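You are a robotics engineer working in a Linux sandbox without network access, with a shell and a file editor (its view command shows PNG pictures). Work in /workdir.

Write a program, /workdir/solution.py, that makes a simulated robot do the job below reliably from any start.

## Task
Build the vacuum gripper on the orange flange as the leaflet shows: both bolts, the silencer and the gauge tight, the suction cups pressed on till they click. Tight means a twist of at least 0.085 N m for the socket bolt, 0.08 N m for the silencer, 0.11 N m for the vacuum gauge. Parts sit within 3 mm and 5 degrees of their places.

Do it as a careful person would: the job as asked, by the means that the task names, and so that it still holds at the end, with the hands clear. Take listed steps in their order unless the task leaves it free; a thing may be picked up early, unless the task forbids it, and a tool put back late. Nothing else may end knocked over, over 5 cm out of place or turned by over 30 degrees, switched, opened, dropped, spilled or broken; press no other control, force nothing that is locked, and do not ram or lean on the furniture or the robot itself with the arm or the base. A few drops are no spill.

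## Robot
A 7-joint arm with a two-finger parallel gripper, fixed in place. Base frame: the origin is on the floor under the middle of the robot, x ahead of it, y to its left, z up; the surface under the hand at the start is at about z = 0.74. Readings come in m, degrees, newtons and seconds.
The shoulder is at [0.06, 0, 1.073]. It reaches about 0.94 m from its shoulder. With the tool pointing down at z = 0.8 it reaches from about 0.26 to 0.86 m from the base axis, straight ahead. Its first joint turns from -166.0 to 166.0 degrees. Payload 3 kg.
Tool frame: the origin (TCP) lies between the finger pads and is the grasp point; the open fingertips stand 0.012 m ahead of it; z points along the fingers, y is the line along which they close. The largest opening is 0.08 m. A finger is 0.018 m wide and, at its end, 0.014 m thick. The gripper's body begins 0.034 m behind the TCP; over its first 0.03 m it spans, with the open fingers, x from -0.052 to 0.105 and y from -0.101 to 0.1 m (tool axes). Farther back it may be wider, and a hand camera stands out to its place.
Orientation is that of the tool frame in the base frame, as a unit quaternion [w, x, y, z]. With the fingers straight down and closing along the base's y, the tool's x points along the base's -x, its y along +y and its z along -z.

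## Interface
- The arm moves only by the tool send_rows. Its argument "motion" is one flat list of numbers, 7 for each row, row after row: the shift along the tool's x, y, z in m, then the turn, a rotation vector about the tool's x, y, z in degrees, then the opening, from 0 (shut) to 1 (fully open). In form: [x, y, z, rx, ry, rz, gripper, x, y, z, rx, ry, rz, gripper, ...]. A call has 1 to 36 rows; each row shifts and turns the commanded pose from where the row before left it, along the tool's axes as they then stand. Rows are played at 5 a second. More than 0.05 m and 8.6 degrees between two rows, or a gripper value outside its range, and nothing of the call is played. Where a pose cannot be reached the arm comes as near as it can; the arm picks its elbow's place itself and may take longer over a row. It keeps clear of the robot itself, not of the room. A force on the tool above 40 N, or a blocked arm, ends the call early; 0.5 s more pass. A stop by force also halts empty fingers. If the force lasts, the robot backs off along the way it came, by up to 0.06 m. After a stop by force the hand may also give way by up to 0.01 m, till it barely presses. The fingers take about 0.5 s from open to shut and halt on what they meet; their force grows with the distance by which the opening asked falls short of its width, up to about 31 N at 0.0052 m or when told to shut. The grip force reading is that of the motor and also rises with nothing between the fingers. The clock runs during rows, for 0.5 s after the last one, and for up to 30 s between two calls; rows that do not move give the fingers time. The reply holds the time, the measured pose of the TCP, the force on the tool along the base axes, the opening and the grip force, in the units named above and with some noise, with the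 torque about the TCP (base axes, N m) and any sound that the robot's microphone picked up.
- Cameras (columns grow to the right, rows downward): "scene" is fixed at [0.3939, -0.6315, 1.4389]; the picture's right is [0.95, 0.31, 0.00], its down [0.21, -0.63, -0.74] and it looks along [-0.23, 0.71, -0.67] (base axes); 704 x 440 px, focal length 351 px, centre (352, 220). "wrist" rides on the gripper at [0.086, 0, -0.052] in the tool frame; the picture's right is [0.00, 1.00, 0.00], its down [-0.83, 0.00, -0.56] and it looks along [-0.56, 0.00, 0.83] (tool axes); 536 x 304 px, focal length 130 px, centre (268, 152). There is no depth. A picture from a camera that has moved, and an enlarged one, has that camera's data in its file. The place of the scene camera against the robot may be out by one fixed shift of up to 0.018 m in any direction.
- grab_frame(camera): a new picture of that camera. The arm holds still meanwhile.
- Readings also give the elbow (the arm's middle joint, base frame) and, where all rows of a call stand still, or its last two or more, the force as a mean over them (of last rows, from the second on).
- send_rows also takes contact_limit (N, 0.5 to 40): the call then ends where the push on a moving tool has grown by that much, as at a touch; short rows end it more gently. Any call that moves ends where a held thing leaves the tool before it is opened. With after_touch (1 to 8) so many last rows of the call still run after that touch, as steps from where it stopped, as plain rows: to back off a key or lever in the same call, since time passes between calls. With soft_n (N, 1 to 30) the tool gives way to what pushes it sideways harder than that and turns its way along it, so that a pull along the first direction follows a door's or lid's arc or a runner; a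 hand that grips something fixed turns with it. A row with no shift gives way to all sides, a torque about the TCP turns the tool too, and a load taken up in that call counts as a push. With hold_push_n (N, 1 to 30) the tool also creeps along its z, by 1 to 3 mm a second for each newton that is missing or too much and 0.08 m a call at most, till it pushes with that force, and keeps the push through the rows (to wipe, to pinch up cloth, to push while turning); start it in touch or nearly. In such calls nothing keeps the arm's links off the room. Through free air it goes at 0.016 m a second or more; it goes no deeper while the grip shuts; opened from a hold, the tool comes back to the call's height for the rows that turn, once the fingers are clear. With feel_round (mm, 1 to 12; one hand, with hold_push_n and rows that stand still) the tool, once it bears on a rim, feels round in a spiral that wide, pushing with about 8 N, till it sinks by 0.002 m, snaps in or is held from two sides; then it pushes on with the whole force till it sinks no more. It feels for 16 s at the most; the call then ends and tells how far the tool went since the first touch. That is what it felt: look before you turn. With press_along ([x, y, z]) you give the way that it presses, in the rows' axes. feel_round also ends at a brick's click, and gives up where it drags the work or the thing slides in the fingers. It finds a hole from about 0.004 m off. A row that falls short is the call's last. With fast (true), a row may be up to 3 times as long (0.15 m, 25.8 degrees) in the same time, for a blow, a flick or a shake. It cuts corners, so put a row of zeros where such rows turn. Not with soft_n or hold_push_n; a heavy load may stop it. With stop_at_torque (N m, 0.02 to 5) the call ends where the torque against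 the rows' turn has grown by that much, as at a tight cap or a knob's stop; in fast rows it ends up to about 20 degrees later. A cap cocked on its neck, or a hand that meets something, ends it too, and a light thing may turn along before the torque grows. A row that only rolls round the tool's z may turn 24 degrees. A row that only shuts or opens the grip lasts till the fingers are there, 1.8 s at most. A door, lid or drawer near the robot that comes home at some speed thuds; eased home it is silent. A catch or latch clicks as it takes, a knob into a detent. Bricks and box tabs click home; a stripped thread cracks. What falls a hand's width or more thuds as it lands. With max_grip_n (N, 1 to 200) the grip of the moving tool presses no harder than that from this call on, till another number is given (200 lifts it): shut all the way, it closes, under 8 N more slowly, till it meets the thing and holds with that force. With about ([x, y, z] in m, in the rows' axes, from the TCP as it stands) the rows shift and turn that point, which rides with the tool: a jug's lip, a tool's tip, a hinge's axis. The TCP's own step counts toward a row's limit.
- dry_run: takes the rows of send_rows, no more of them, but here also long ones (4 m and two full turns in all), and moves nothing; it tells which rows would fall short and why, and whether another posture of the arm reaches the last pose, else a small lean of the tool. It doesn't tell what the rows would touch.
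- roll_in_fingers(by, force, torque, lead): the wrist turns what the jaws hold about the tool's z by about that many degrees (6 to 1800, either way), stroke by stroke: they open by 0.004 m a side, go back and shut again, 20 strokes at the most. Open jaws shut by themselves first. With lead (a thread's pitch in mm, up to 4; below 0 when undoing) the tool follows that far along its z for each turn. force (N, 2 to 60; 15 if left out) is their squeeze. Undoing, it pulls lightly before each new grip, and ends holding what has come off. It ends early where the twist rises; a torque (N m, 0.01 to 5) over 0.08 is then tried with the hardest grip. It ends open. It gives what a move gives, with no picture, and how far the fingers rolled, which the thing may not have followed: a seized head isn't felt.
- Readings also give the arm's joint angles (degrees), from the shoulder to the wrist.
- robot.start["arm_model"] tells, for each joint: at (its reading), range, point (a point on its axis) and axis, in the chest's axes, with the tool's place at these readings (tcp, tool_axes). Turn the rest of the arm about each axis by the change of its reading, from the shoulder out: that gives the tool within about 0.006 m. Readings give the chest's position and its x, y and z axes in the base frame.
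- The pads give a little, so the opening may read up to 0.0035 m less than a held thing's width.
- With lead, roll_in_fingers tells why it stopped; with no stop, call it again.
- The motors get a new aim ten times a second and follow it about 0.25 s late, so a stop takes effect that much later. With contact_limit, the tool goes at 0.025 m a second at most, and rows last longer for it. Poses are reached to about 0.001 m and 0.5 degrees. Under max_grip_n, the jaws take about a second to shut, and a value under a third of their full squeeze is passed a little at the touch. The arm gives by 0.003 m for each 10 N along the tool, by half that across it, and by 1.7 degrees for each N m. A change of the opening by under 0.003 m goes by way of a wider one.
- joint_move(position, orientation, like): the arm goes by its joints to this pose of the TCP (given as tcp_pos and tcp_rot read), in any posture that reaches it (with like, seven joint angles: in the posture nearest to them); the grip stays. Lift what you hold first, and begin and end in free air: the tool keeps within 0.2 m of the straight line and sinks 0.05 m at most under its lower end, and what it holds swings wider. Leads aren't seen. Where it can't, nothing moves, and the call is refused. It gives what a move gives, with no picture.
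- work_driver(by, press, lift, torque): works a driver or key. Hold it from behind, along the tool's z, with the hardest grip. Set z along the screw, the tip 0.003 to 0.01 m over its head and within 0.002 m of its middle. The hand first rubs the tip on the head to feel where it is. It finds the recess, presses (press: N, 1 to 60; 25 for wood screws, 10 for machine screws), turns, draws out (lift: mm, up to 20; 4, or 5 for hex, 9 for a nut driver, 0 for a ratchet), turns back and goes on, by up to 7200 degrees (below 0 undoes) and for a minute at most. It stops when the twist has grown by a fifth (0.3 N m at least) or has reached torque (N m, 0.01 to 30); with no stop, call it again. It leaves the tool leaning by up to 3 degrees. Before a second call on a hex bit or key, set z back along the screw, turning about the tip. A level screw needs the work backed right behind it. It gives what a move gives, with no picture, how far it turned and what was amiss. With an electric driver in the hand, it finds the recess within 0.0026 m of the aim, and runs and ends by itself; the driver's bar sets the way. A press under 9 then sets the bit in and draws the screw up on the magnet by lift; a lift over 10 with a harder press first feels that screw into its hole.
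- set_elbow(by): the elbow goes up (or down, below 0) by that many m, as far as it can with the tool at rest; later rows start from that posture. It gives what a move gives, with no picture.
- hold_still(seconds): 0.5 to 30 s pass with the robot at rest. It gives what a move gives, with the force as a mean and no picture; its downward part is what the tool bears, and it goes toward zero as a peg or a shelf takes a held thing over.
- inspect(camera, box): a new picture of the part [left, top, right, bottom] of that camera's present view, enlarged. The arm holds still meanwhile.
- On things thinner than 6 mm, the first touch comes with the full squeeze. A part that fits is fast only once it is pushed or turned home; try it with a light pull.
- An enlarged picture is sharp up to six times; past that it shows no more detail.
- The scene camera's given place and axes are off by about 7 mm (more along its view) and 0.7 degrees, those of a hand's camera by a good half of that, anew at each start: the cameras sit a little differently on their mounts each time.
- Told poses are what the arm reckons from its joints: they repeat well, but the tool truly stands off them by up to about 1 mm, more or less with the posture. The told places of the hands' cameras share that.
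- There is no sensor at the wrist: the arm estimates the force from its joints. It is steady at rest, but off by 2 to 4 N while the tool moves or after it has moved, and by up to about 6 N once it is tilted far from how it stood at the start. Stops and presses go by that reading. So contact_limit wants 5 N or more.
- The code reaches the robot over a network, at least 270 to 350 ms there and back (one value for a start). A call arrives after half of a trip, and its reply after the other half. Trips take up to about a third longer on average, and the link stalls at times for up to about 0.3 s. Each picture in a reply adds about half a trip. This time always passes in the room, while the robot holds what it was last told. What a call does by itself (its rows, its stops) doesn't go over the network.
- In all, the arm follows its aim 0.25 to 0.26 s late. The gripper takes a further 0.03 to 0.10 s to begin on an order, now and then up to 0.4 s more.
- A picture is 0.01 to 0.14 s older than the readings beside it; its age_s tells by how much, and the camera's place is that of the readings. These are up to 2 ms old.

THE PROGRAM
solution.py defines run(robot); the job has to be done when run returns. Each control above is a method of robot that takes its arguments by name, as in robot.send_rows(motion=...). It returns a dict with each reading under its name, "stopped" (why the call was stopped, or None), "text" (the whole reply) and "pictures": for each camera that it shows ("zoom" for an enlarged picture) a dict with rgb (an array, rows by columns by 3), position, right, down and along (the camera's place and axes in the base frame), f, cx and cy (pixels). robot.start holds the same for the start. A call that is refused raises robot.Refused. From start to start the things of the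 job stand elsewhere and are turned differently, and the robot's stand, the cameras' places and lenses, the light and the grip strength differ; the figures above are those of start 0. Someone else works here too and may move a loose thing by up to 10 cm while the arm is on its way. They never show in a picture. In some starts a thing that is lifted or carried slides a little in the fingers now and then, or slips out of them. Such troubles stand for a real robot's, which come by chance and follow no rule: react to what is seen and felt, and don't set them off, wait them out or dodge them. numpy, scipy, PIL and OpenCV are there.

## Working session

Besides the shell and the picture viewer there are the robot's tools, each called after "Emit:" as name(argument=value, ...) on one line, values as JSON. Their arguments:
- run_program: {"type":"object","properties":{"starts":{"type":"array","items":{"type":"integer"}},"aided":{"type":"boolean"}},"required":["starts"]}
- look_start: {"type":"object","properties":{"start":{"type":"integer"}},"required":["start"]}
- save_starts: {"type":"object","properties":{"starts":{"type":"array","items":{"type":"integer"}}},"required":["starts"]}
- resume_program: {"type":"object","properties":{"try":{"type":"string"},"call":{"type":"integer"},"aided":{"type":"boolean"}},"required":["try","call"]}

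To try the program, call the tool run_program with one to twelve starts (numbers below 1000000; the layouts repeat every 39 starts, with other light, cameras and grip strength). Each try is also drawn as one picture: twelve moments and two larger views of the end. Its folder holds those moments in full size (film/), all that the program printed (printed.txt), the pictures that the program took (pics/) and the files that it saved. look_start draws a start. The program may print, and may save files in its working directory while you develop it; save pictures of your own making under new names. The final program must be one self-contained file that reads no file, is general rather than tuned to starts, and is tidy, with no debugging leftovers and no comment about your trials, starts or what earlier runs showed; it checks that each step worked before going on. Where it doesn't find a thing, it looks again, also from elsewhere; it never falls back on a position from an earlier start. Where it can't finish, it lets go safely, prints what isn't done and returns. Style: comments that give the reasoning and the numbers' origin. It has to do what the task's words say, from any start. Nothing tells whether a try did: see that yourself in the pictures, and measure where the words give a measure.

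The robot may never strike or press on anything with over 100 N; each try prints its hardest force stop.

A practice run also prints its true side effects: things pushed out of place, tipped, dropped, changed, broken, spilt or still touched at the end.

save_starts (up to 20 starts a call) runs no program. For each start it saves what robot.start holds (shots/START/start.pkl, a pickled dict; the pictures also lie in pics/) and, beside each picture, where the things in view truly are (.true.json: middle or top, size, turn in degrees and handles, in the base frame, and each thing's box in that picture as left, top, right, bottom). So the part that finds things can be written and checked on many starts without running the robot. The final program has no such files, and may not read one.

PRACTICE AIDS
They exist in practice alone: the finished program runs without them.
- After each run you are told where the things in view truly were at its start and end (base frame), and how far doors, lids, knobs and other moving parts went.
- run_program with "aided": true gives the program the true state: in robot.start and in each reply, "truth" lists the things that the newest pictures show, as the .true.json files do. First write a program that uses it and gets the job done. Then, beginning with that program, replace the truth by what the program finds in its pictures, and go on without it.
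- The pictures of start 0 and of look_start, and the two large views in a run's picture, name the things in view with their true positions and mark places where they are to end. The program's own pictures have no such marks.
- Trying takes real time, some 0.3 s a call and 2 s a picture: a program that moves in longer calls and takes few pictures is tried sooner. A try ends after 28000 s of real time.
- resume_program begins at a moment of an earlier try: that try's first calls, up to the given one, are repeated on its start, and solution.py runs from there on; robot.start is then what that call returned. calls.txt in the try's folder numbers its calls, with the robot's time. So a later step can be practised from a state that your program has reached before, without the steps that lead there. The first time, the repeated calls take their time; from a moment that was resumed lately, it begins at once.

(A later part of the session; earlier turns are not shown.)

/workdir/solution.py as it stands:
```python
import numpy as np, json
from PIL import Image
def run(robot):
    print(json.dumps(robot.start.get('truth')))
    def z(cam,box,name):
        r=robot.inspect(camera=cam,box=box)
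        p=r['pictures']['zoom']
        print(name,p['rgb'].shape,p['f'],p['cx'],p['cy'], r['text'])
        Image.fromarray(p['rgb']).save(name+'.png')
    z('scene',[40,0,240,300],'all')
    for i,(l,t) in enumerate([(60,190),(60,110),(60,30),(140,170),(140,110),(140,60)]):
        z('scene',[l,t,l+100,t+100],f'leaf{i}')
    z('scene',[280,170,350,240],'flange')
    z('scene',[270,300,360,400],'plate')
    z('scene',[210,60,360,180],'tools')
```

View /tmp/a.png

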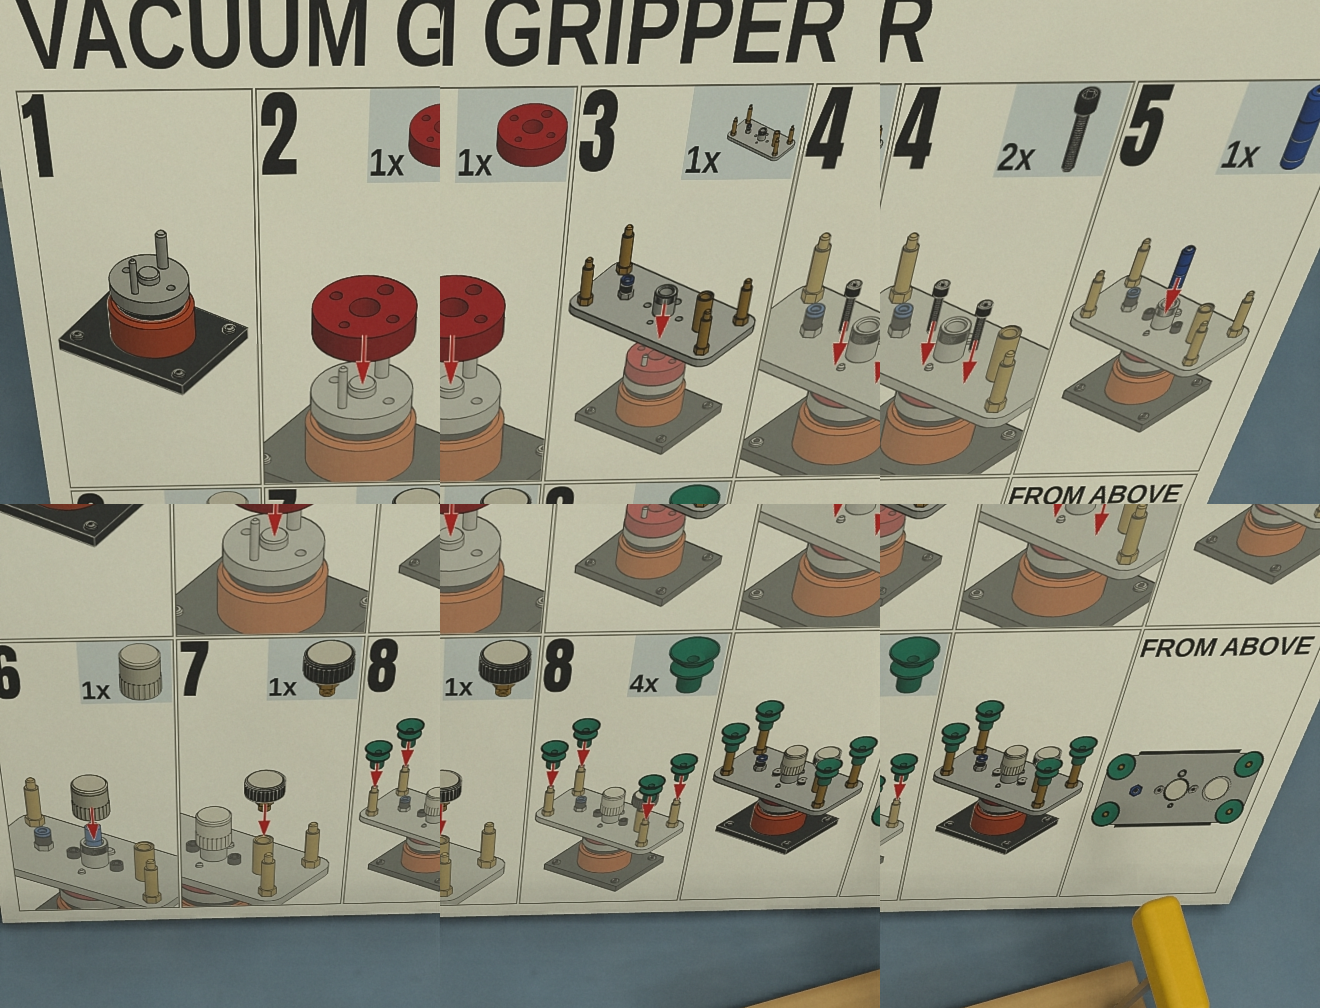

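View /tmp/b.png

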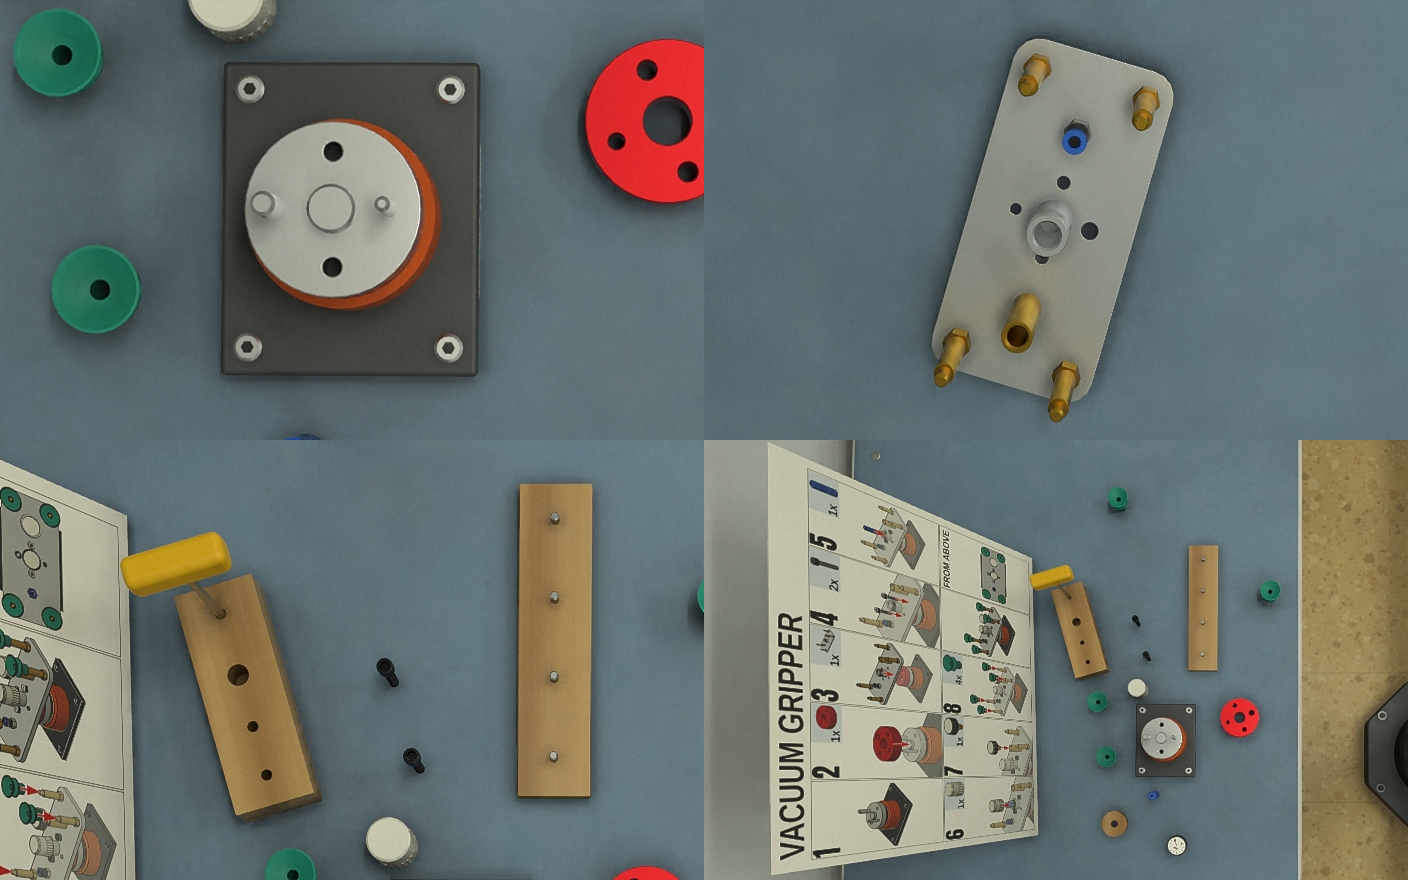

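```bash
cd /workdir; mkdir -p dev
python3 - <<'EOF'
import sys; sys.path.insert(0,'/workdir')
from tl import *
for s in range(39):
    for x in things(s):
        if x['tilt'] or (x['foot_top_z'][0]>0.746): print(s,x['name'],x['centre'],x['tilt'])
print(sorted([(round(np.hypot(x['centre'][0]-.06,x['centre'][1]),3),s,x['name']) for s in range(39) for x in things(s) if x['name']!='leaflet'])[::-1][:40])
EOF
cat > dev/base.py <<'EOF'
import numpy as np, json, time, pickle
from PIL import Image
from scipy.spatial.transform import Rotation as Rot
def qR(q): return Rot.from_quat([q[1],q[2],q[3],q[0]]).as_matrix()
def Rq(R):
    x,y,z,w=Rot.from_matrix(R).as_quat(); return [float(w),float(x),float(y),float(z)]
def down(yaw,pitch=0):
    # tool x at azimuth yaw (deg)
    c,s=np.cos(np.radians(yaw)),np.sin(np.radians(yaw))
    return np.array([[c,s,0],[s,-c,0],[0,0,-1.]])@Rot.from_euler('y',pitch,degrees=True).as_matrix()
LOG=[]
def keep(r,tag):
    LOG.append((tag,r)); pickle.dump(LOG,open('log.pkl','wb')); return r
EOF
cat > dev/e1.py <<'EOF'
def run(robot):
    r=robot.start
    def call(name,**k):
        t=time.time(); r=getattr(robot,name)(**k); print('>>',name,k if len(str(k))<200 else '', '%.2fs'%(time.time()-t),list(r['pictures']),[k for k in r]); print(r['text']); return r
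    call('send_rows',motion=[0.01,0,0,0,0,0,1])
    call('send_rows',motion=[0.0,0,0,0,0,0,1])
    call('send_rows',motion=[0.0,0,0,0,0,0,1])
    call('send_rows',motion=[0.0005,0,0,0,0,0,1])
    call('send_rows',motion=[0.0005,0,0,0,0,0,1])
    call('hold_still',seconds=1)
    call('dry_run',motion=[-0.7,0,0,0,0,0,1])
    call('joint_move',position=[0.45,0.35,1.05],orientation=Rq(down(180)))
    call('hold_still',seconds=1)
    call('send_rows',motion=[0.0,0,0,0,0,0,1])
    r=call('grab_frame',camera='wrist')
    r=call('inspect',camera='wrist',box=[200,170,340,250]); keep(r,'fing')
    for yaw in (180,135,90,45,0):
        r0=call('joint_move',position=[0.55,0.3,1.05],orientation=Rq(down(yaw)))
        p=robot.start['pictures']['scene']
        d=np.array(r0['tcp_pos'])+[0,0,0.09]-p['position']; u=p['cx']+p['f']*d@p['right']/(d@p['along']); v=p['cy']+p['f']*d@p['down']/(d@p['along'])
        h=p['f']*0.16/(d@p['along'])
        r=call('inspect',camera='scene',box=[int(u-h),int(v-h),int(u+h),int(v+h)]); r.update({k:r0[k] for k in r0 if k not in r}); keep(r,'hand')
EOF
cat dev/base.py dev/e1.py > solution.py
```

```text
1 suction cup [0.604, 0.415, 0.761] 0
1 suction cup [0.567, 0.321, 0.761] 0
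3 suction cup [0.694, -0.462, 0.753] 180
5 suction cup [0.182, 0.667, 0.761] 0
5 suction cup [0.027, 0.654, 0.753] 180
6 suction cup [0.663, -0.392, 0.753] 180
7 suction cup [0.411, 0.501, 0.761] 0
14 suction cup [0.682, 0.423, 0.753] 180
15 suction cup [0.37, 0.44, 0.761] 0
17 suction cup [0.471, 0.484, 0.753] 180
20 suction cup [0.461, 0.295, 0.753] 180
22 suction cup [0.499, 0.588, 0.761] 0
24 suction cup [0.498, 0.342, 0.761] 0
28 suction cup [0.551, 0.43, 0.761] 0
30 suction cup [0.477, 0.505, 0.761] 2
32 suction cup [0.698, -0.136, 0.761] 0
33 suction cup [0.635, -0.184, 0.761] 0
36 suction cup [0.548, 0.267, 0.761] 0
[(np.float64(0.884), 9, 'gripper plate'), (np.float64(0.868), 18, 'silencer'), (np.float64(0.86), 15, 'gripper plate'), (np.float64(0.858), 31, 'suction cup'), (np.float64(0.854), 35, 'suction cup'), (np.float64(0.852), 22, 'gripper plate'), (np.float64(0.837), 28, 'socket bolt'), (np.float64(0.837), 27, 'socket bolt'), (np.float64(0.834), 37, 'silencer'), (np.float64(0.834), 14, 'suction cup'), (np.float64(0.834), 7, 'gripper plate'), (np.float64(0.833), 22, 'suction cup'), (np.float64(0.829), 37, 'vacuum gauge'), (np.float64(0.829), 35, 'suction cup'), (np.float64(0.828), 30, 'suction cup'), (np.float64(0.824), 37, 'gripper plate'), (np.float64(0.821), 4, 'suction cup'), (np.float64(0.82), 27, 'hex key'), (np.float64(0.817), 25, 'silencer'), (np.float64(0.814), 1, 'silencer'), (np.float64(0.813), 28, 'suction cup'), (np.float64(0.813), 22, 'ejector cartridge'), (np.float64(0.811), 13, 'suction cup'), (np.float64(0.808), 28, 'vacuum gauge'), (np.float64(0.807), 18, 'gripper plate'), (np.float64(0.805), 9, 'socket bolt'), (np.float64(0.804), 7, 'silencer'), (np.float64(0.803), 27, 'gripper plate'), (np.float64(0.801), 26, 'silencer'), (np.float64(0.8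), 6, 'suction cup'), (np.float64(0.799), 18, 'ejector cartridge'), (np.float64(0.799), 11, 'suction cup'), (np.float64(0.798), 33, 'vacuum gauge'), (np.float64(0.798), 13, 'vacuum gauge'), (np.float64(0.796), 31, 'ejector cartridge'), (np.float64(0.794), 21, 'ejector cartridge'), (np.float64(0.793), 19, 'vacuum gauge'), (np.float64(0.792), 27, 'suction cup'), (np.float64(0.791), 4, 'suction cup'), (np.float64(0.79), 20, 'vacuum gauge')]
```

Emit:
run_program(starts=[6])

```text
start 6: the program ran to its end; ended at 35 s after 22 calls; force stops 0; side effects: none; picture: runs/005_start6/film.png
truly, at the start (base frame, m): adapter disc middle [0.568, 0.145, 0.747], turned 28.0 degrees; gripper plate middle [0.689, 0.176, 0.764], turned -76.0 degrees; ejector cartridge middle [0.668, -0.108, 0.758], turned 64.0 degrees; silencer middle [0.571, -0.192, 0.753], turned -150.0 degrees; vacuum gauge middle [0.583, 0.019, 0.753], turned -7.0 degrees; suction cup middle [0.649, -0.023, 0.753], turned 9.0 degrees; suction cup middle [0.851, -0.122, 0.753], turned 0.0 degrees; suction cup middle [0.663, -0.392, 0.753], turned -84.0 degrees; suction cup middle [0.711, -0.417, 0.753], turned -84.0 degrees; peg board middle [0.655, -0.242, 0.747], turned -94.0 degrees
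truly, at the end (base frame, m): adapter disc middle [0.568, 0.145, 0.747], turned 28.0 degrees; gripper plate middle [0.689, 0.176, 0.764], turned -76.0 degrees; ejector cartridge middle [0.668, -0.108, 0.758], turned 64.0 degrees; silencer middle [0.571, -0.192, 0.753], turned -150.0 degrees; vacuum gauge middle [0.583, 0.019, 0.753], turned -7.0 degrees; suction cup middle [0.649, -0.023, 0.753], turned 9.0 degrees; suction cup middle [0.851, -0.122, 0.753], turned 0.0 degrees; suction cup middle [0.663, -0.392, 0.753], turned -84.0 degrees; suction cup middle [0.711, -0.417, 0.753], turned -84.0 degrees
>> joint_move {'position': [0.55, 0.3, 1.05], 'orientation': [0.0, 0.7071067811865475, 0.7071067811865475, 0.0]} 0.71s [] ['stopped', 'text', 't', 'tcp_pos', 'tcp_rot', 'wrist_force', 'moment', 'width', 'grasp_force', 'joint angles', 'elbow', 'chest position', 'chest axes', 'pictures']
t: 23.1
tcp_pos: [0.5497, 0.3003, 1.0497]
tcp_rot: [-0.001, 0.708, 0.706, 0.0]
wrist_force: [0.9, 0.1, 0.3]
moment: [0.2, -0.1, 0.05]
width: 0.08
grasp_force: 0.1
joint angles: [82.1, 9.2, -52.6, 114.5, 8.5, 60.2, 115.6]
elbow: [0.139, 0.0901, 1.377]
chest position: [0.0, 0.0, 1.073]
chest axes: [[1.0, 0.0, 0.0], [0.0, 1.0, 0.0], [0.0, 0.0, 1.0]]
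>> inspect {'camera': 'scene', 'box': [128, 128, 245, 245]} 0.71s ['zoom'] ['stopped', 'text', '3.76 times; it has an f, cx and cy of its own', 'pictures']
3.76 times; it has an f, cx and cy of its own
>> joint_move {'position': [0.55, 0.3, 1.05], 'orientation': [0.0, 0.9238795325112867, 0.3826834323650897, 0.0]} 2.13s [] ['stopped', 'text', 't', 'tcp_pos', 'tcp_rot', 'wrist_force', 'moment', 'width', 'grasp_force', 'joint angles', 'elbow', 'chest position', 'chest axes', 'pictures']
t: 31.3
tcp_pos: [0.5498, 0.2999, 1.0504]
tcp_rot: [-0.001, 0.924, 0.384, 0.0]
wrist_force: [0.4, -0.2, 2.2]
moment: [0.09, 0.15, 0.02]
width: 0.08
grasp_force: 0.1
joint angles: [137.5, -27.9, -97.4, 113.2, -30.4, 66.1, -172.7]
elbow: [0.231, -0.0459, 1.3468]
chest position: [0.0, 0.0, 1.073]
chest axes: [[1.0, 0.0, 0.0], [0.0, 1.0, 0.0], [0.0, 0.0, 1.0]]
>> inspect {'camera': 'scene', 'box': [128, 128, 245, 245]} 0.69s ['zoom'] ['stopped', 'text', '3.76 times; it has an f, cx and cy of its own', 'pictures']
3.76 times; it has an f, cx and cy of its own
>> joint_move {'position': [0.55, 0.3, 1.05], 'orientation': [0.0, 1.0, 0.0, 0.0]} 0.79s [] ['stopped', 'text', 't', 'tcp_pos', 'tcp_rot', 'wrist_force', 'moment', 'width', 'grasp_force', 'joint angles', 'elbow', 'chest position', 'chest axes', 'pictures']
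t: 34.3
tcp_pos: [0.5495, 0.3002, 1.0494]
tcp_rot: [0.001, 1.0, -0.003, -0.001]
wrist_force: [1.1, 0.0, 1.9]
moment: [0.09, 0.2, 0.21]
width: 0.08
grasp_force: 0.0
joint angles: [84.4, 9.7, -55.2, 114.5, 9.1, 60.3, -154.6]
elbow: [0.1371, 0.093, 1.3767]
chest position: [0.0, 0.0001, 1.073]
chest axes: [[1.0, 0.0, 0.0], [0.0, 1.0, 0.0], [0.0, 0.0, 1.0]]
>> inspect {'camera': 'scene', 'box': [128, 128, 245, 245]} 0.57s ['zoom'] ['stopped', 'text', '3.76 times; it has an f, cx and cy of its own', 'pictures']
3.76 times; it has an f, cx and cy of its own
```

```bash
cd /workdir/runs/005_start6; grep -v -E "chest|elbow" printed.txt | sed "s/\['stopped.*//" | head -120 | paste -sd' ' | sed 's/>>/\n>>/g' | cut -c1-600; cat calls.txt | head -30;  python3 -c "
from PIL import Image
import pickle
L=pickle.load(open('log.pkl','rb'))
ims=[Image.fromarray(r['pictures']['zoom']['rgb']) for t,r in L]
print([i.size for i in ims])
W,H=536,440
o=Image.new('RGB',(W*3,H*2))
for i,im in enumerate(ims): o.paste(im if i==0 else im.crop((84,0,620,440)),((i%3)*W,(i//3)*H))
o.save('/tmp/a.png')"
```

```text
t: 0.9 tcp_pos: [0.4584, -0.0384, 1.0312] tcp_rot: [0.0, 0.001, 1.0, 0.0] wrist_force: [1.9, -0.2, 0.6] moment: [0.08, 0.22, 0.06] width: 0.08 grasp_force: 0.1 joint angles: [-4.3, -22.9, -1.2, 148.8, -0.6, 54.1, -5.0] joints allow a turn about the tool's z of: [170.0, -250.0] t: 1.9 tcp_pos: [0.4586, -0.0383, 1.0312] tcp_rot: [0.0, 0.0, 1.0, 0.0] wrist_force: [1.5, -0.2, 0.5] mean force: [1.49, -0.24, 0.54] moment: [0.07, 0.22, 0.07] width: 0.08 grasp_force: 0.0 joint angles: [-4.3, -22.9, -1.2, 148.7, -0.6, 54.2, -5.0] joints allow a turn about the tool's z of: [170.0, -250.0] t: 3.0 tcp_pos
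>> dry_run {'motion': [-0.7, 0, 0, 0, 0, 0, 1]} 0.38s []  would fall short: row 1 (row 1: the arm is stretched; short by 0.31 m and 0.0 degrees; no clear posture reaches the last pose from here) t: 10.1 tcp_pos: [0.4506, 0.3491, 1.0502] tcp_rot: [-0.001, -0.002, 1.0, 0.001] wrist_force: [1.2, 0.6, 0.4] moment: [-0.06, 0.14, 0.03] width: 0.08 grasp_force: 0.0 joint angles: [31.8, -2.8, 9.8, 125.1, 0.7, 57.7, 41.1] t: 11.9 tcp_pos: [0.4505, 0.349, 1.0502] tcp_rot: [-0.001, -0.002, 1.0, 0.001] wrist_force: [0.6, 0.6, 0.4] mean force: [0.63, 0.89, 0.45] moment: [-0.04, 0.03, 0.04] width: 0.08 gras
>> grab_frame {'camera': 'wrist'} 0.46s ['wrist']  taken 
>> inspect {'camera': 'wrist', 'box': [200, 170, 340, 250]} 0.43s ['zoom']  3.80 times; it has an f, cx and cy of its own t: 16.8 tcp_pos: [0.5492, 0.3015, 1.0505] tcp_rot: [-0.001, -0.002, 1.0, 0.001] wrist_force: [0.1, 0.0, 0.3] moment: [-0.06, 0.05, 0.0] width: 0.08 grasp_force: 0.1 joint angles: [26.5, 5.7, 5.3, 114.5, -0.5, 59.8, 31.8] 
>> inspect {'camera': 'scene', 'box': [127, 128, 244, 245]} 1.30s ['zoom']  3.76 times; it has an f, cx and cy of its own t: 20.2 tcp_pos: [0.5496, 0.2998, 1.0496] tcp_rot: [0.001, 0.383, 0.924, 0.002] wrist_force: [0.8, 0.3, 0.7] moment: [0.04, 0.12, 0.09] width: 0.08 grasp_force: 0.1 joint angles: [37.4, 5.6, -6.1, 114.8, 0.8, 59.5, 75.9] 
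>> inspect {'camera': 'scene', 'box': [128, 128, 245, 245]} 0.63s ['zoom']  3.76 times; it has an f, cx and cy of its own t: 23.1 tcp_pos: [0.5497, 0.3003, 1.0497] tcp_rot: [-0.001, 0.708, 0.706, 0.0] wrist_force: [0.9, 0.1, 0.3] moment: [0.2, -0.1, 0.05] width: 0.08 grasp_force: 0.1 joint angles: [82.1, 9.2, -52.6, 114.5, 8.5, 60.2, 115.6] 
>> inspect {'camera': 'scene', 'box': [128, 128, 245, 245]} 0.71s ['zoom']  3.76 times; it has an f, cx and cy of its own t: 31.3
1 0.9 s send_rows
2 1.9 s send_rows
3 3.0 s send_rows
4 4.0 s send_rows
5 5.1 s send_rows
6 6.9 s hold_still
7 7.2 s dry_run
8 10.1 s joint_move
9 11.9 s hold_still
10 13.7 s send_rows
11 14.1 s grab_frame
12 14.6 s inspect
13 16.8 s joint_move
14 17.2 s inspect
15 20.2 s joint_move
16 20.6 s inspect
17 23.1 s joint_move
18 23.4 s inspect
19 31.3 s joint_move
20 31.6 s inspect
21 34.3 s joint_move
22 34.6 s inspect
[(536, 304), (704, 440), (704, 440), (704, 440), (704, 440), (704, 440)]
```

View /tmp/a.png

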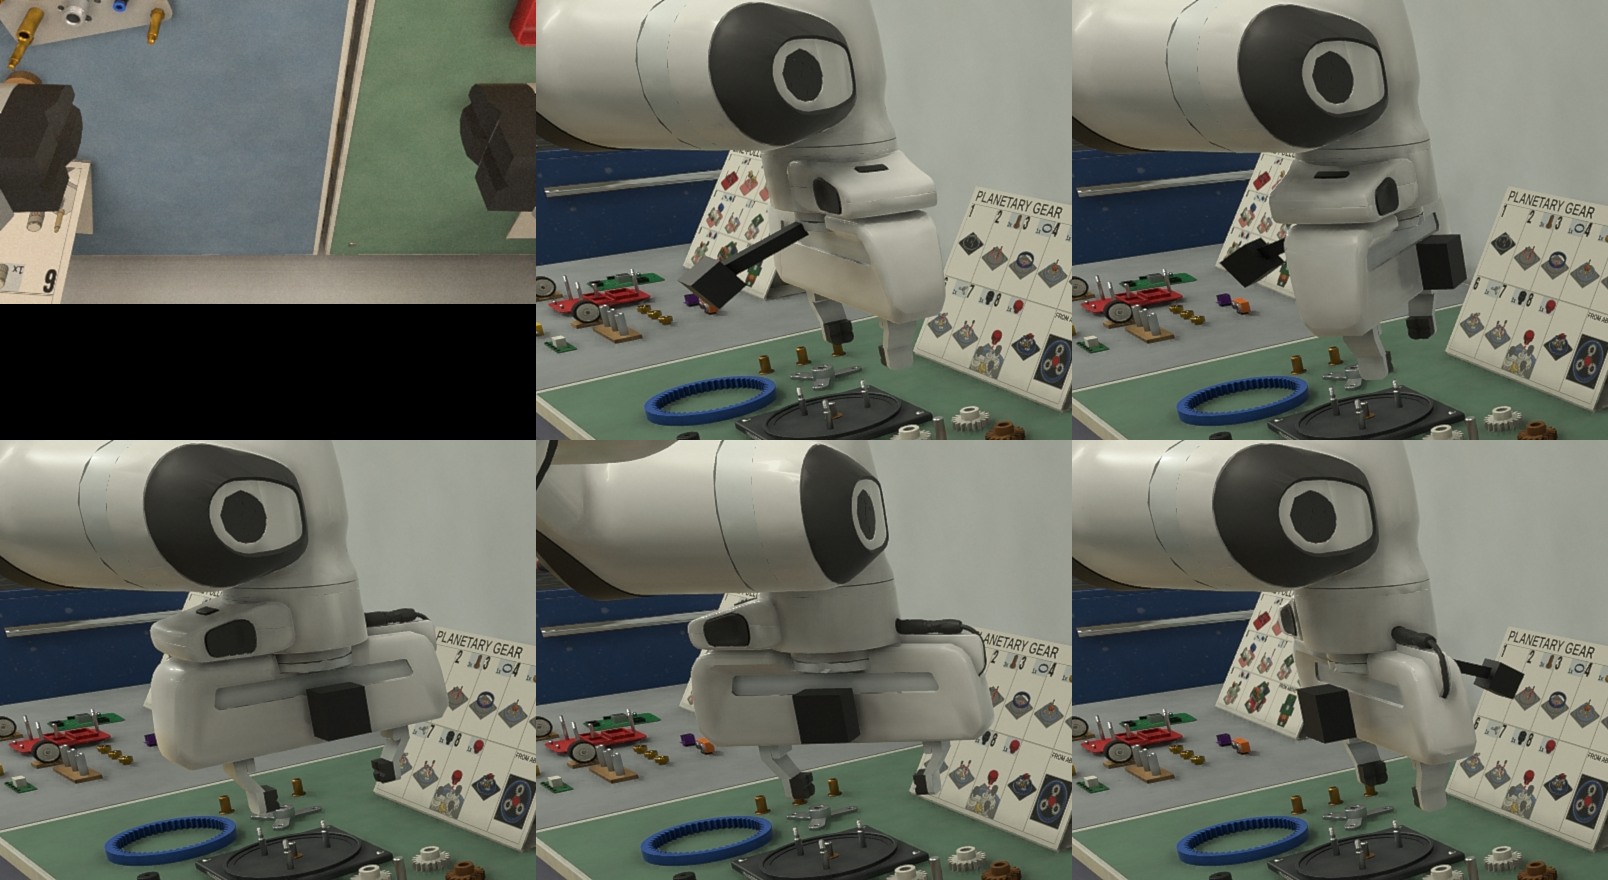

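```bash
cd /workdir/runs/005_start6; grep -E "^>>|^t:|tcp_|force:" printed.txt | grep -v grasp| sed "s/\['stopped.*//" | paste -sd' ' | sed 's/>>/\n>>/g' | cut -c1-300 | head -12; head -c 600 printed.txt
```

```text
t: 0.9 tcp_pos: [0.4584, -0.0384, 1.0312] tcp_rot: [0.0, 0.001, 1.0, 0.0] wrist_force: [1.9, -0.2, 0.6] t: 1.9 tcp_pos: [0.4586, -0.0383, 1.0312] tcp_rot: [0.0, 0.0, 1.0, 0.0] wrist_force: [1.5, -0.2, 0.5] mean force: [1.49, -0.24, 0.54] t: 3.0 tcp_pos: [0.4586, -0.0383, 1.0313] tcp_rot: [0.0, 0.0, 
>> dry_run {'motion': [-0.7, 0, 0, 0, 0, 0, 1]} 0.38s []  t: 10.1 tcp_pos: [0.4506, 0.3491, 1.0502] tcp_rot: [-0.001, -0.002, 1.0, 0.001] wrist_force: [1.2, 0.6, 0.4] t: 11.9 tcp_pos: [0.4505, 0.349, 1.0502] tcp_rot: [-0.001, -0.002, 1.0, 0.001] wrist_force: [0.6, 0.6, 0.4] mean force: [0.63, 0.89, 
>> grab_frame {'camera': 'wrist'} 0.46s ['wrist']  
>> inspect {'camera': 'wrist', 'box': [200, 170, 340, 250]} 0.43s ['zoom']  t: 16.8 tcp_pos: [0.5492, 0.3015, 1.0505] tcp_rot: [-0.001, -0.002, 1.0, 0.001] wrist_force: [0.1, 0.0, 0.3] 
>> inspect {'camera': 'scene', 'box': [127, 128, 244, 245]} 1.30s ['zoom']  t: 20.2 tcp_pos: [0.5496, 0.2998, 1.0496] tcp_rot: [0.001, 0.383, 0.924, 0.002] wrist_force: [0.8, 0.3, 0.7] 
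>> inspect {'camera': 'scene', 'box': [128, 128, 245, 245]} 0.63s ['zoom']  t: 23.1 tcp_pos: [0.5497, 0.3003, 1.0497] tcp_rot: [-0.001, 0.708, 0.706, 0.0] wrist_force: [0.9, 0.1, 0.3] 
>> inspect {'camera': 'scene', 'box': [128, 128, 245, 245]} 0.71s ['zoom']  t: 31.3 tcp_pos: [0.5498, 0.2999, 1.0504] tcp_rot: [-0.001, 0.924, 0.384, 0.0] wrist_force: [0.4, -0.2, 2.2] 
>> inspect {'camera': 'scene', 'box': [128, 128, 245, 245]} 0.69s ['zoom']  t: 34.3 tcp_pos: [0.5495, 0.3002, 1.0494] tcp_rot: [0.001, 1.0, -0.003, -0.001] wrist_force: [1.1, 0.0, 1.9] 
>> inspect {'camera': 'scene', 'box': [128, 128, 245, 245]} 0.57s ['zoom'] 
>> send_rows {'motion': [0.01, 0, 0, 0, 0, 0, 1]} 0.34s [] ['stopped', 'text', 't', 'tcp_pos', 'tcp_rot', 'wrist_force', 'moment', 'width', 'grasp_force', 'joint angles', 'elbow', "joints allow a turn about the tool's z of", 'chest position', 'chest axes', 'pictures']
t: 0.9
tcp_pos: [0.4584, -0.0384, 1.0312]
tcp_rot: [0.0, 0.001, 1.0, 0.0]
wrist_force: [1.9, -0.2, 0.6]
moment: [0.08, 0.22, 0.06]
width: 0.08
grasp_force: 0.1
joint angles: [-4.3, -22.9, -1.2, 148.8, -0.6, 54.1, -5.0]
elbow: [0.0131, 0.0021, 1.3961]
joints allow a turn about the tool's z of: [170.0, -250.0]
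chest position: [0.0,
```

```bash
cd /workdir/runs/005_start6; grep -E "^>>|^t:|tcp_|force:" printed.txt | grep -v grasp| sed "s/\['stopped.*//" | tr '\n' ' ' | sed 's/>>/\n>>/g' | cut -c1-300 | head -12 | tail -11; python3 - <<'EOF'
import re
t=open('printed.txt').read()
for b in t.split('>>')[1:11]:
    print(b[:60].replace('\n',' '), re.findall(r'tcp_pos: (.*)',b), re.findall(r'tcp_rot: (.*)',b))
EOF
```

```text
t: 0.9 tcp_pos: [0.4584, -0.0384, 1.0312] tcp_rot: [0.0, 0.001, 1.0, 0.0] wrist_force: [1.9, -0.2, 0.6] t: 1.9 tcp_pos: [0.4586, -0.0383, 1.0312] tcp_rot: [0.0, 0.0, 1.0, 0.0] wrist_force: [1.5, -0.2, 0.5] mean force: [1.49, -0.24, 0.54] t: 3.0 tcp_pos: [0.4586, -0.0383, 1.0313] tcp_rot: [0.0, 0.0, 
>> dry_run {'motion': [-0.7, 0, 0, 0, 0, 0, 1]} 0.38s []  t: 10.1 tcp_pos: [0.4506, 0.3491, 1.0502] tcp_rot: [-0.001, -0.002, 1.0, 0.001] wrist_force: [1.2, 0.6, 0.4] t: 11.9 tcp_pos: [0.4505, 0.349, 1.0502] tcp_rot: [-0.001, -0.002, 1.0, 0.001] wrist_force: [0.6, 0.6, 0.4] mean force: [0.63, 0.89, 
>> grab_frame {'camera': 'wrist'} 0.46s ['wrist']  
>> inspect {'camera': 'wrist', 'box': [200, 170, 340, 250]} 0.43s ['zoom']  t: 16.8 tcp_pos: [0.5492, 0.3015, 1.0505] tcp_rot: [-0.001, -0.002, 1.0, 0.001] wrist_force: [0.1, 0.0, 0.3] 
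>> inspect {'camera': 'scene', 'box': [127, 128, 244, 245]} 1.30s ['zoom']  t: 20.2 tcp_pos: [0.5496, 0.2998, 1.0496] tcp_rot: [0.001, 0.383, 0.924, 0.002] wrist_force: [0.8, 0.3, 0.7] 
>> inspect {'camera': 'scene', 'box': [128, 128, 245, 245]} 0.63s ['zoom']  t: 23.1 tcp_pos: [0.5497, 0.3003, 1.0497] tcp_rot: [-0.001, 0.708, 0.706, 0.0] wrist_force: [0.9, 0.1, 0.3] 
>> inspect {'camera': 'scene', 'box': [128, 128, 245, 245]} 0.71s ['zoom']  t: 31.3 tcp_pos: [0.5498, 0.2999, 1.0504] tcp_rot: [-0.001, 0.924, 0.384, 0.0] wrist_force: [0.4, -0.2, 2.2] 
>> inspect {'camera': 'scene', 'box': [128, 128, 245, 245]} 0.69s ['zoom']  t: 34.3 tcp_pos: [0.5495, 0.3002, 1.0494] tcp_rot: [0.001, 1.0, -0.003, -0.001] wrist_force: [1.1, 0.0, 1.9] 
>> inspect {'camera': 'scene', 'box': [128, 128, 245, 245]} 0.57s ['zoom']  
 send_rows {'motion': [0.01, 0, 0, 0, 0, 0, 1]} 0.34s [] ['s ['[0.4584, -0.0384, 1.0312]'] ['[0.0, 0.001, 1.0, 0.0]']
 send_rows {'motion': [0.0, 0, 0, 0, 0, 0, 1]} 0.29s [] ['st ['[0.4586, -0.0383, 1.0312]'] ['[0.0, 0.0, 1.0, 0.0]']
 send_rows {'motion': [0.0, 0, 0, 0, 0, 0, 1]} 0.30s [] ['st ['[0.4586, -0.0383, 1.0313]'] ['[0.0, 0.0, 1.0, 0.0]']
 send_rows {'motion': [0.0005, 0, 0, 0, 0, 0, 1]} 0.29s [] [ ['[0.4577, -0.0388, 1.0312]'] ['[0.0, 0.0, 1.0, 0.0]']
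 send_rows {'motion': [0.0005, 0, 0, 0, 0, 0, 1]} 0.29s [] [ ['[0.4577, -0.0388, 1.0312]'] ['[0.0, 0.0, 1.0, 0.0]']
 hold_still {'seconds': 1} 0.66s [] ['stopped', 'text', 't', ['[0.4577, -0.0388, 1.0312]'] ['[0.0, 0.0, 1.0, 0.0]']
 dry_run {'motion': [-0.7, 0, 0, 0, 0, 0, 1]} 0.38s [] ['sto [] []
 joint_move {'position': [0.45, 0.35, 1.05], 'orientation':  ['[0.4506, 0.3491, 1.0502]'] ['[-0.001, -0.002, 1.0, 0.001]']
 hold_still {'seconds': 1} 0.64s [] ['stopped', 'text', 't', ['[0.4505, 0.349, 1.0502]'] ['[-0.001, -0.002, 1.0, 0.001]']
 send_rows {'motion': [0.0, 0, 0, 0, 0, 0, 1]} 0.48s [] ['st ['[0.4498, 0.3498, 1.0503]'] ['[-0.001, -0.002, 1.0, 0.001]']
```

```bash
cd /workdir; cat >> dev/base.py <<'EOF'
CAMP=np.array([0.086,0,-0.052]); 
def proj(p,X):
    d=np.asarray(X)-p['position']; z=d@p['along']
    return np.stack([p['cx']+p['f']*(d@p['right'])/z,p['cy']+p['f']*(d@p['down'])/z],-1)
def wristcam(r):
    R=qR(r['tcp_rot']); t=np.array(r['tcp_pos'])
    return dict(position=t+R@CAMP,right=R@[0,1,0],down=R@[-.8268,0,-.5626],along=R@[-.5626,0,.8268],f=130.1,cx=268.,cy=152.)
def zoom(robot,r,X,rad,tag):
    p=wristcam(r); u,v=proj(p,X); h=max(25.3,p['f']*rad/((np.array(X)-p['position'])@p['along']))
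    w=h*536/304
    box=[int(max(0,u-w)),int(max(0,v-h)),int(min(536,u+w)),int(min(304,v+h))]
    z=robot.inspect(camera='wrist',box=box); z.update({k:r[k] for k in r if k not in z}); z['box']=box; keep(z,tag); return z
def look(robot,X,yaw,back,up,pitch=0):
    # TCP 'back' behind X along -x tool and 'up' above it
    R=down(yaw); P=np.array(X)-R[:,0]*back+[0,0,up]
    r=robot.joint_move(position=P.tolist(),orientation=Rq(down(yaw,pitch)))
    return robot.hold_still(seconds=0.5)
EOF
cat > dev/e2.py <<'EOF'
def run(robot):
    T=robot.start['truth']; print(T)
    F=np.array([0.41,0.44,0.79])
    r=look(robot,F,225,0.05,0.25)
    z=robot.grab_frame(camera='wrist'); keep(z,'over'); 
    z=zoom(robot,r,F,0.12,'over2')
    p=z['pictures']['zoom']; im=p['rgb'].astype(float)
    import cv2
    hsv=cv2.cvtColor(p['rgb'],cv2.COLOR_RGB2HSV)
    m=(hsv[...,0]>4)&(hsv[...,0]<12)&(hsv[...,1]>160)
    v,u=np.nonzero(m); u=(np.percentile(u,2)+np.percentile(u,98))/2; v=(np.percentile(v,2)+np.percentile(v,98))/2
    d=p['along']+p['right']*(u-p['cx'])/p['f']+p['down']*(v-p['cy'])/p['f']; F=p['position']+d*(0.765-p['position'][2])/d[2]; print('F',F)
    F[2]=0.79
    for yaw in (225,180,135,90,270,315):
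        try:
            r=look(robot,F,yaw,0.0,0.08); zoom(robot,r,F,0.045,'flange')
            r=look(robot,F,yaw,0.07,0.10); zoom(robot,r,F,0.045,'flange')
        except robot.Refused as e: print(e)
    seen=set()
    for t in T:
        if t['name'] in seen or t['name']=='leaflet': continue
        seen.add(t['name']); X=np.array(t['centre'])
        for yaw,back,up in ((225,0.07,0.125),(200,-0.05,0.115),(250,-0.12,0.115)):
            try:
                r=look(robot,X,yaw,back,up); zoom(robot,r,X,max(t['size'])*.6,t['name'])
            except robot.Refused as e: print(e)
EOF
cat dev/base.py dev/e2.py > solution.py; python3 -c "
from tl import *
for x in things(2): print(x)"
```

```text
{'name': 'adapter disc', 'centre': [0.268, 0.447, 0.747], 'size': [0.057, 0.057, 0.014], 'yaw': -93.0, 'tilt': 0, 'foot_top_z': [0.74, 0.754], 'box': [458, 301, 473, 312]}
{'name': 'gripper plate', 'centre': [0.248, 0.691, 0.764], 'size': [0.168, 0.082, 0.047], 'yaw': 177.0, 'tilt': 0, 'foot_top_z': [0.74, 0.787], 'box': [444, 264, 481, 286]}
{'name': 'ejector cartridge', 'centre': [0.424, 0.36, 0.758], 'size': [0.012, 0.012, 0.036], 'yaw': -41.0, 'tilt': 0, 'foot_top_z': [0.74, 0.776], 'box': [509, 323, 514, 333]}
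{'name': 'socket bolt', 'centre': [0.343, 0.554, 0.756], 'size': [0.01, 0.01, 0.032], 'yaw': 47.0, 'tilt': 0, 'foot_top_z': [0.74, 0.772]}
{'name': 'socket bolt', 'centre': [0.537, 0.179, 0.756], 'size': [0.01, 0.01, 0.032], 'yaw': -173.0, 'tilt': 0, 'foot_top_z': [0.74, 0.772], 'box': [560, 373, 566, 384]}
{'name': 'silencer', 'centre': [0.522, 0.436, 0.753], 'size': [0.026, 0.026, 0.027], 'yaw': -1.0, 'tilt': 0, 'foot_top_z': [0.74, 0.767], 'box': [534, 318, 543, 328]}
{'name': 'vacuum gauge', 'centre': [0.342, 0.377, 0.753], 'size': [0.029, 0.029, 0.027], 'yaw': -174.0, 'tilt': 0, 'foot_top_z': [0.74, 0.767], 'box': [482, 315, 491, 324]}
{'name': 'suction cup', 'centre': [0.428, 0.26, 0.753], 'size': [0.03, 0.03, 0.026], 'yaw': -163.0, 'tilt': 0, 'foot_top_z': [0.74, 0.766], 'box': [512, 342, 522, 354]}
{'name': 'suction cup', 'centre': [0.512, 0.614, 0.753], 'size': [0.03, 0.03, 0.026], 'yaw': -127.0, 'tilt': 0, 'foot_top_z': [0.74, 0.766], 'box': [524, 292, 532, 300]}
{'name': 'suction cup', 'centre': [0.688, 0.23, 0.753], 'size': [0.03, 0.03, 0.026], 'yaw': 51.0, 'tilt': 0, 'foot_top_z': [0.74, 0.766], 'box': [615, 375, 629, 388]}
{'name': 'suction cup', 'centre': [0.481, 0.393, 0.753], 'size': [0.03, 0.03, 0.026], 'yaw': 135.0, 'tilt': 0, 'foot_top_z': [0.74, 0.766], 'box': [524, 322, 533, 331]}
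{'name': 'gauge stand', 'centre': [0.403, 0.601, 0.745], 'size': [0.038, 0.038, 0.01], 'yaw': -45.0, 'tilt': 0, 'foot_top_z': [0.74, 0.75], 'box': [494, 290, 504, 297]}
{'name': 'hex key', 'centre': [0.654, 0.342, 0.793], 'size': [0.018, 0.056, 0.096], 'yaw': -38.0, 'tilt': 0, 'foot_top_z': [0.745, 0.841], 'box': [591, 326, 605, 350]}
{'name': 'peg board', 'centre': [0.541, 0.279, 0.747], 'size': [0.19, 0.044, 0.015], 'yaw': -45.0, 'tilt': 0, 'foot_top_z': [0.74, 0.755], 'box': [523, 335, 592, 384]}
{'name': 'drilled block', 'centre': [0.614, 0.373, 0.751], 'size': [0.136, 0.048, 0.022], 'yaw': -38.0, 'tilt': 0, 'foot_top_z': [0.74, 0.762], 'box': [548, 325, 602, 361]}
{'name': 'leaflet', 'centre': [0.617, 0.73, 0.873], 'size': [0.42, 0.193, 0.265], 'yaw': -46.0, 'tilt': 0, 'foot_top_z': [0.74, 1.005], 'box': [495, 220, 633, 324]}
```

Emit:
run_program(starts=[2], aided=true)

```text
start 2: the program ran to its end; ended at 191 s after 139 calls; force stops 0; side effects: none; picture: runs/006_start2/film.png
truly, at the start (base frame, m): adapter disc middle [0.268, 0.447, 0.747], turned -93.0 degrees; gripper plate middle [0.248, 0.691, 0.764], turned 177.0 degrees; ejector cartridge middle [0.424, 0.36, 0.758], turned -41.0 degrees; socket bolt middle [0.343, 0.554, 0.756], turned 47.0 degrees; socket bolt middle [0.537, 0.179, 0.756], turned -173.0 degrees; silencer middle [0.522, 0.436, 0.753], turned -1.0 degrees; vacuum gauge middle [0.342, 0.377, 0.753], turned -174.0 degrees; suction cup middle [0.428, 0.26, 0.753], turned -163.0 degrees; suction cup middle [0.512, 0.614, 0.753], turned -127.0 degrees; suction cup middle [0.688, 0.23, 0.753], turned 51.0 degrees; suction cup middle [0.481, 0.393, 0.753], turned 135.0 degrees; gauge stand middle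 [0.403, 0.601, 0.745], turned -45.0 degrees; hex key middle [0.654, 0.342, 0.793], turned -38.0 degrees; peg board middle [0.541, 0.279, 0.747], turned -45.0 degrees; drilled block middle [0.614, 0.373, 0.751], turned -38.0 degrees; leaflet middle [0.617, 0.73, 0.873], turned -46.0 degrees
truly, at the end (base frame, m): adapter disc middle [0.268, 0.447, 0.747], turned -93.0 degrees; gripper plate middle [0.248, 0.691, 0.764], turned 177.0 degrees; ejector cartridge middle [0.424, 0.36, 0.758], turned -41.0 degrees; socket bolt middle [0.343, 0.554, 0.756], turned 47.0 degrees; socket bolt middle [0.537, 0.179, 0.756], turned -173.0 degrees; silencer middle [0.522, 0.436, 0.753], turned -1.0 degrees; vacuum gauge middle [0.342, 0.377, 0.753], turned -174.0 degrees; suction cup middle [0.428, 0.26, 0.753], turned -163.0 degrees; suction cup middle [0.512, 0.614, 0.753], turned -127.0 degrees; suction cup middle [0.688, 0.23, 0.753], turned 51.0 degrees; suction cup middle [0.481, 0.393, 0.753], turned 135.0 degrees; hex key middle [0.654, 0.342, 0.793], turned -38.0 degrees; peg board middle [0.541, 0.279, 0.747], turned -45.0 degrees; drilled block middle [0.614, 0.373, 0.751], turned -38.0 degrees; gauge stand middle [0.403, 0.601, 0.745], turned -45.0 degrees
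[{'name': 'adapter disc', 'centre': [0.268, 0.447, 0.747], 'size': [0.057, 0.057, 0.014], 'yaw': -93.0, 'tilt': 0, 'foot_top_z': [0.74, 0.754]}, {'name': 'gripper plate', 'centre': [0.248, 0.691, 0.764], 'size': [0.168, 0.082, 0.047], 'yaw': 177.0, 'tilt': 0, 'foot_top_z': [0.74, 0.787]}, {'name': 'ejector cartridge', 'centre': [0.424, 0.36, 0.758], 'size': [0.012, 0.012, 0.036], 'yaw': -41.0, 'tilt': 0, 'foot_top_z': [0.74, 0.776]}, {'name': 'socket bolt', 'centre': [0.343, 0.554, 0.756], 'size': [0.01, 0.01, 0.032], 'yaw': 47.0, 'tilt': 0, 'foot_top_z': [0.74, 0.772]}, {'name': 'socket bolt', 'centre': [0.537, 0.179, 0.756], 'size': [0.01, 0.01, 0.032], 'yaw': -173.0, 'tilt': 0, 'foot_top_z': [0.74, 0.772]}, {'name': 'silencer', 'centre': [0.522, 0.436, 0.753], 'size': [0.026, 0.026, 0.027], 'yaw': -1.0, 'tilt': 0, 'foot_top_z': [0.74, 0.767]}, {'name': 'vacuum gauge', 'centre': [0.342, 0.377, 0.753], 'size': [0.029, 0.029, 0.027], 'yaw': -174.0, 'tilt': 0, 'foot_top_z': [0.74, 0.767]}, {'name': 'suction cup', 'centre': [0.428, 0.26, 0.753], 'size': [0.03, 0.03, 0.026], 'yaw': -163.0, 'tilt': 0, 'foot_top_z': [0.74, 0.766]}, {'name': 'suction cup', 'centre': [0.512, 0.614, 0.753], 'size': [0.03, 0.03, 0.026], 'yaw': -127.0, 'tilt': 0, 'foot_top_z': [0.74, 0.766]}, {'name': 'suction cup', 'centre': [0.688, 0.23, 0.753], 'size': [0.03, 0.03, 0.026], 'yaw': 51.0, 'tilt': 0, 'foot_top_z': [0.74, 0.766]}, {'name': 'suction cup', 'centre': [0.481, 0.393, 0.753], 'size': [0.03, 0.03, 0.026], 'yaw': 135.0, 'tilt': 0, 'foot_top_z': [0.74, 0.766]}, {'name': 'gauge stand', 'centre': [0.403, 0.601, 0.745], 'size': [0.038, 0.038, 0.01], 'yaw': -45.0, 'tilt': 0, 'foot_top_z': [0.74, 0.75]}, {'name': 'hex key', 'centre': [0.654, 0.342, 0.793], 'size': [0.018, 0.056, 0.096], 'yaw': -38.0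, 'tilt': 0, 'foot_top_z': [0.745, 0.841]}, {'name': 'peg board', 'centre': [0.541, 0.279, 0.747], 'size': [0.19, 0.044, 0.015], 'yaw': -45.0, 'tilt': 0, 'foot_top_z': [0.74, 0.755]}, {'name': 'drilled block', 'centre': [0.614, 0.373, 0.751], 'size': [0.136, 0.048, 0.022], 'yaw': -38.0, 'tilt': 0, 'foot_top_z': [0.74, 0.762]}, {'name': 'leaflet', 'centre': [0.617, 0.73, 0.873], 'size': [0.42, 0.193, 0.265], 'yaw': -46.0, 'tilt': 0, 'foot_top_z': [0.74, 1.005]}]
F [0.42044608 0.44052426 0.765     ]
```

```bash
cd /workdir; cat > dev/mont.py <<'EOF'
import numpy as np
from PIL import Image, ImageDraw
def mont(ims,cols,out='/tmp/a.png',crop=None,scale=1,labels=None):
    ims=[Image.fromarray(i) if isinstance(i,np.ndarray) else i for i in ims]
    if crop: ims=[i.crop(crop) for i in ims]
    if scale!=1: ims=[i.resize((int(i.size[0]*scale),int(i.size[1]*scale)),Image.LANCZOS) for i in ims]
    W=max(i.size[0] for i in ims);H=max(i.size[1] for i in ims)
    o=Image.new('RGB',(W*cols,H*((len(ims)+cols-1)//cols)))
    for i,im in enumerate(ims):
        o.paste(im,((i%cols)*W,(i//cols)*H))
        if labels: ImageDraw.Draw(o).text(((i%cols)*W+3,(i//cols)*H+2),str(labels[i]),fill=(255,255,0))
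    o.save(out)
EOF
cd dev; python3 -c "
from mont import *
import pickle
L=pickle.load(open('../runs/006_start2/log.pkl','rb'))
print([(i,t) for i,(t,r) in enumerate(L)])
g=lambda r:list(r['pictures'].values())[0]['rgb']
mont([g(r) for t,r in L[:8]],3,'/tmp/a.png')
mont([g(r) for t,r in L[14:]],6,'/tmp/b.png',crop=(128,0,408,304))
"
```

```text
[(0, 'over'), (1, 'over2'), (2, 'flange'), (3, 'flange'), (4, 'flange'), (5, 'flange'), (6, 'flange'), (7, 'flange'), (8, 'flange'), (9, 'flange'), (10, 'flange'), (11, 'flange'), (12, 'flange'), (13, 'flange'), (14, 'adapter disc'), (15, 'adapter disc'), (16, 'adapter disc'), (17, 'gripper plate'), (18, 'gripper plate'), (19, 'gripper plate'), (20, 'ejector cartridge'), (21, 'ejector cartridge'), (22, 'ejector cartridge'), (23, 'socket bolt'), (24, 'socket bolt'), (25, 'socket bolt'), (26, 'silencer'), (27, 'silencer'), (28, 'silencer'), (29, 'vacuum gauge'), (30, 'vacuum gauge'), (31, 'vacuum gauge'), (32, 'suction cup'), (33, 'suction cup'), (34, 'suction cup'), (35, 'gauge stand'), (36, 'gauge stand'), (37, 'gauge stand'), (38, 'hex key'), (39, 'hex key'), (40, 'hex key'), (41, 'peg board'), (42, 'peg board'), (43, 'peg board'), (44, 'drilled block'), (45, 'drilled block'), (46, 'drilled block')]
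```

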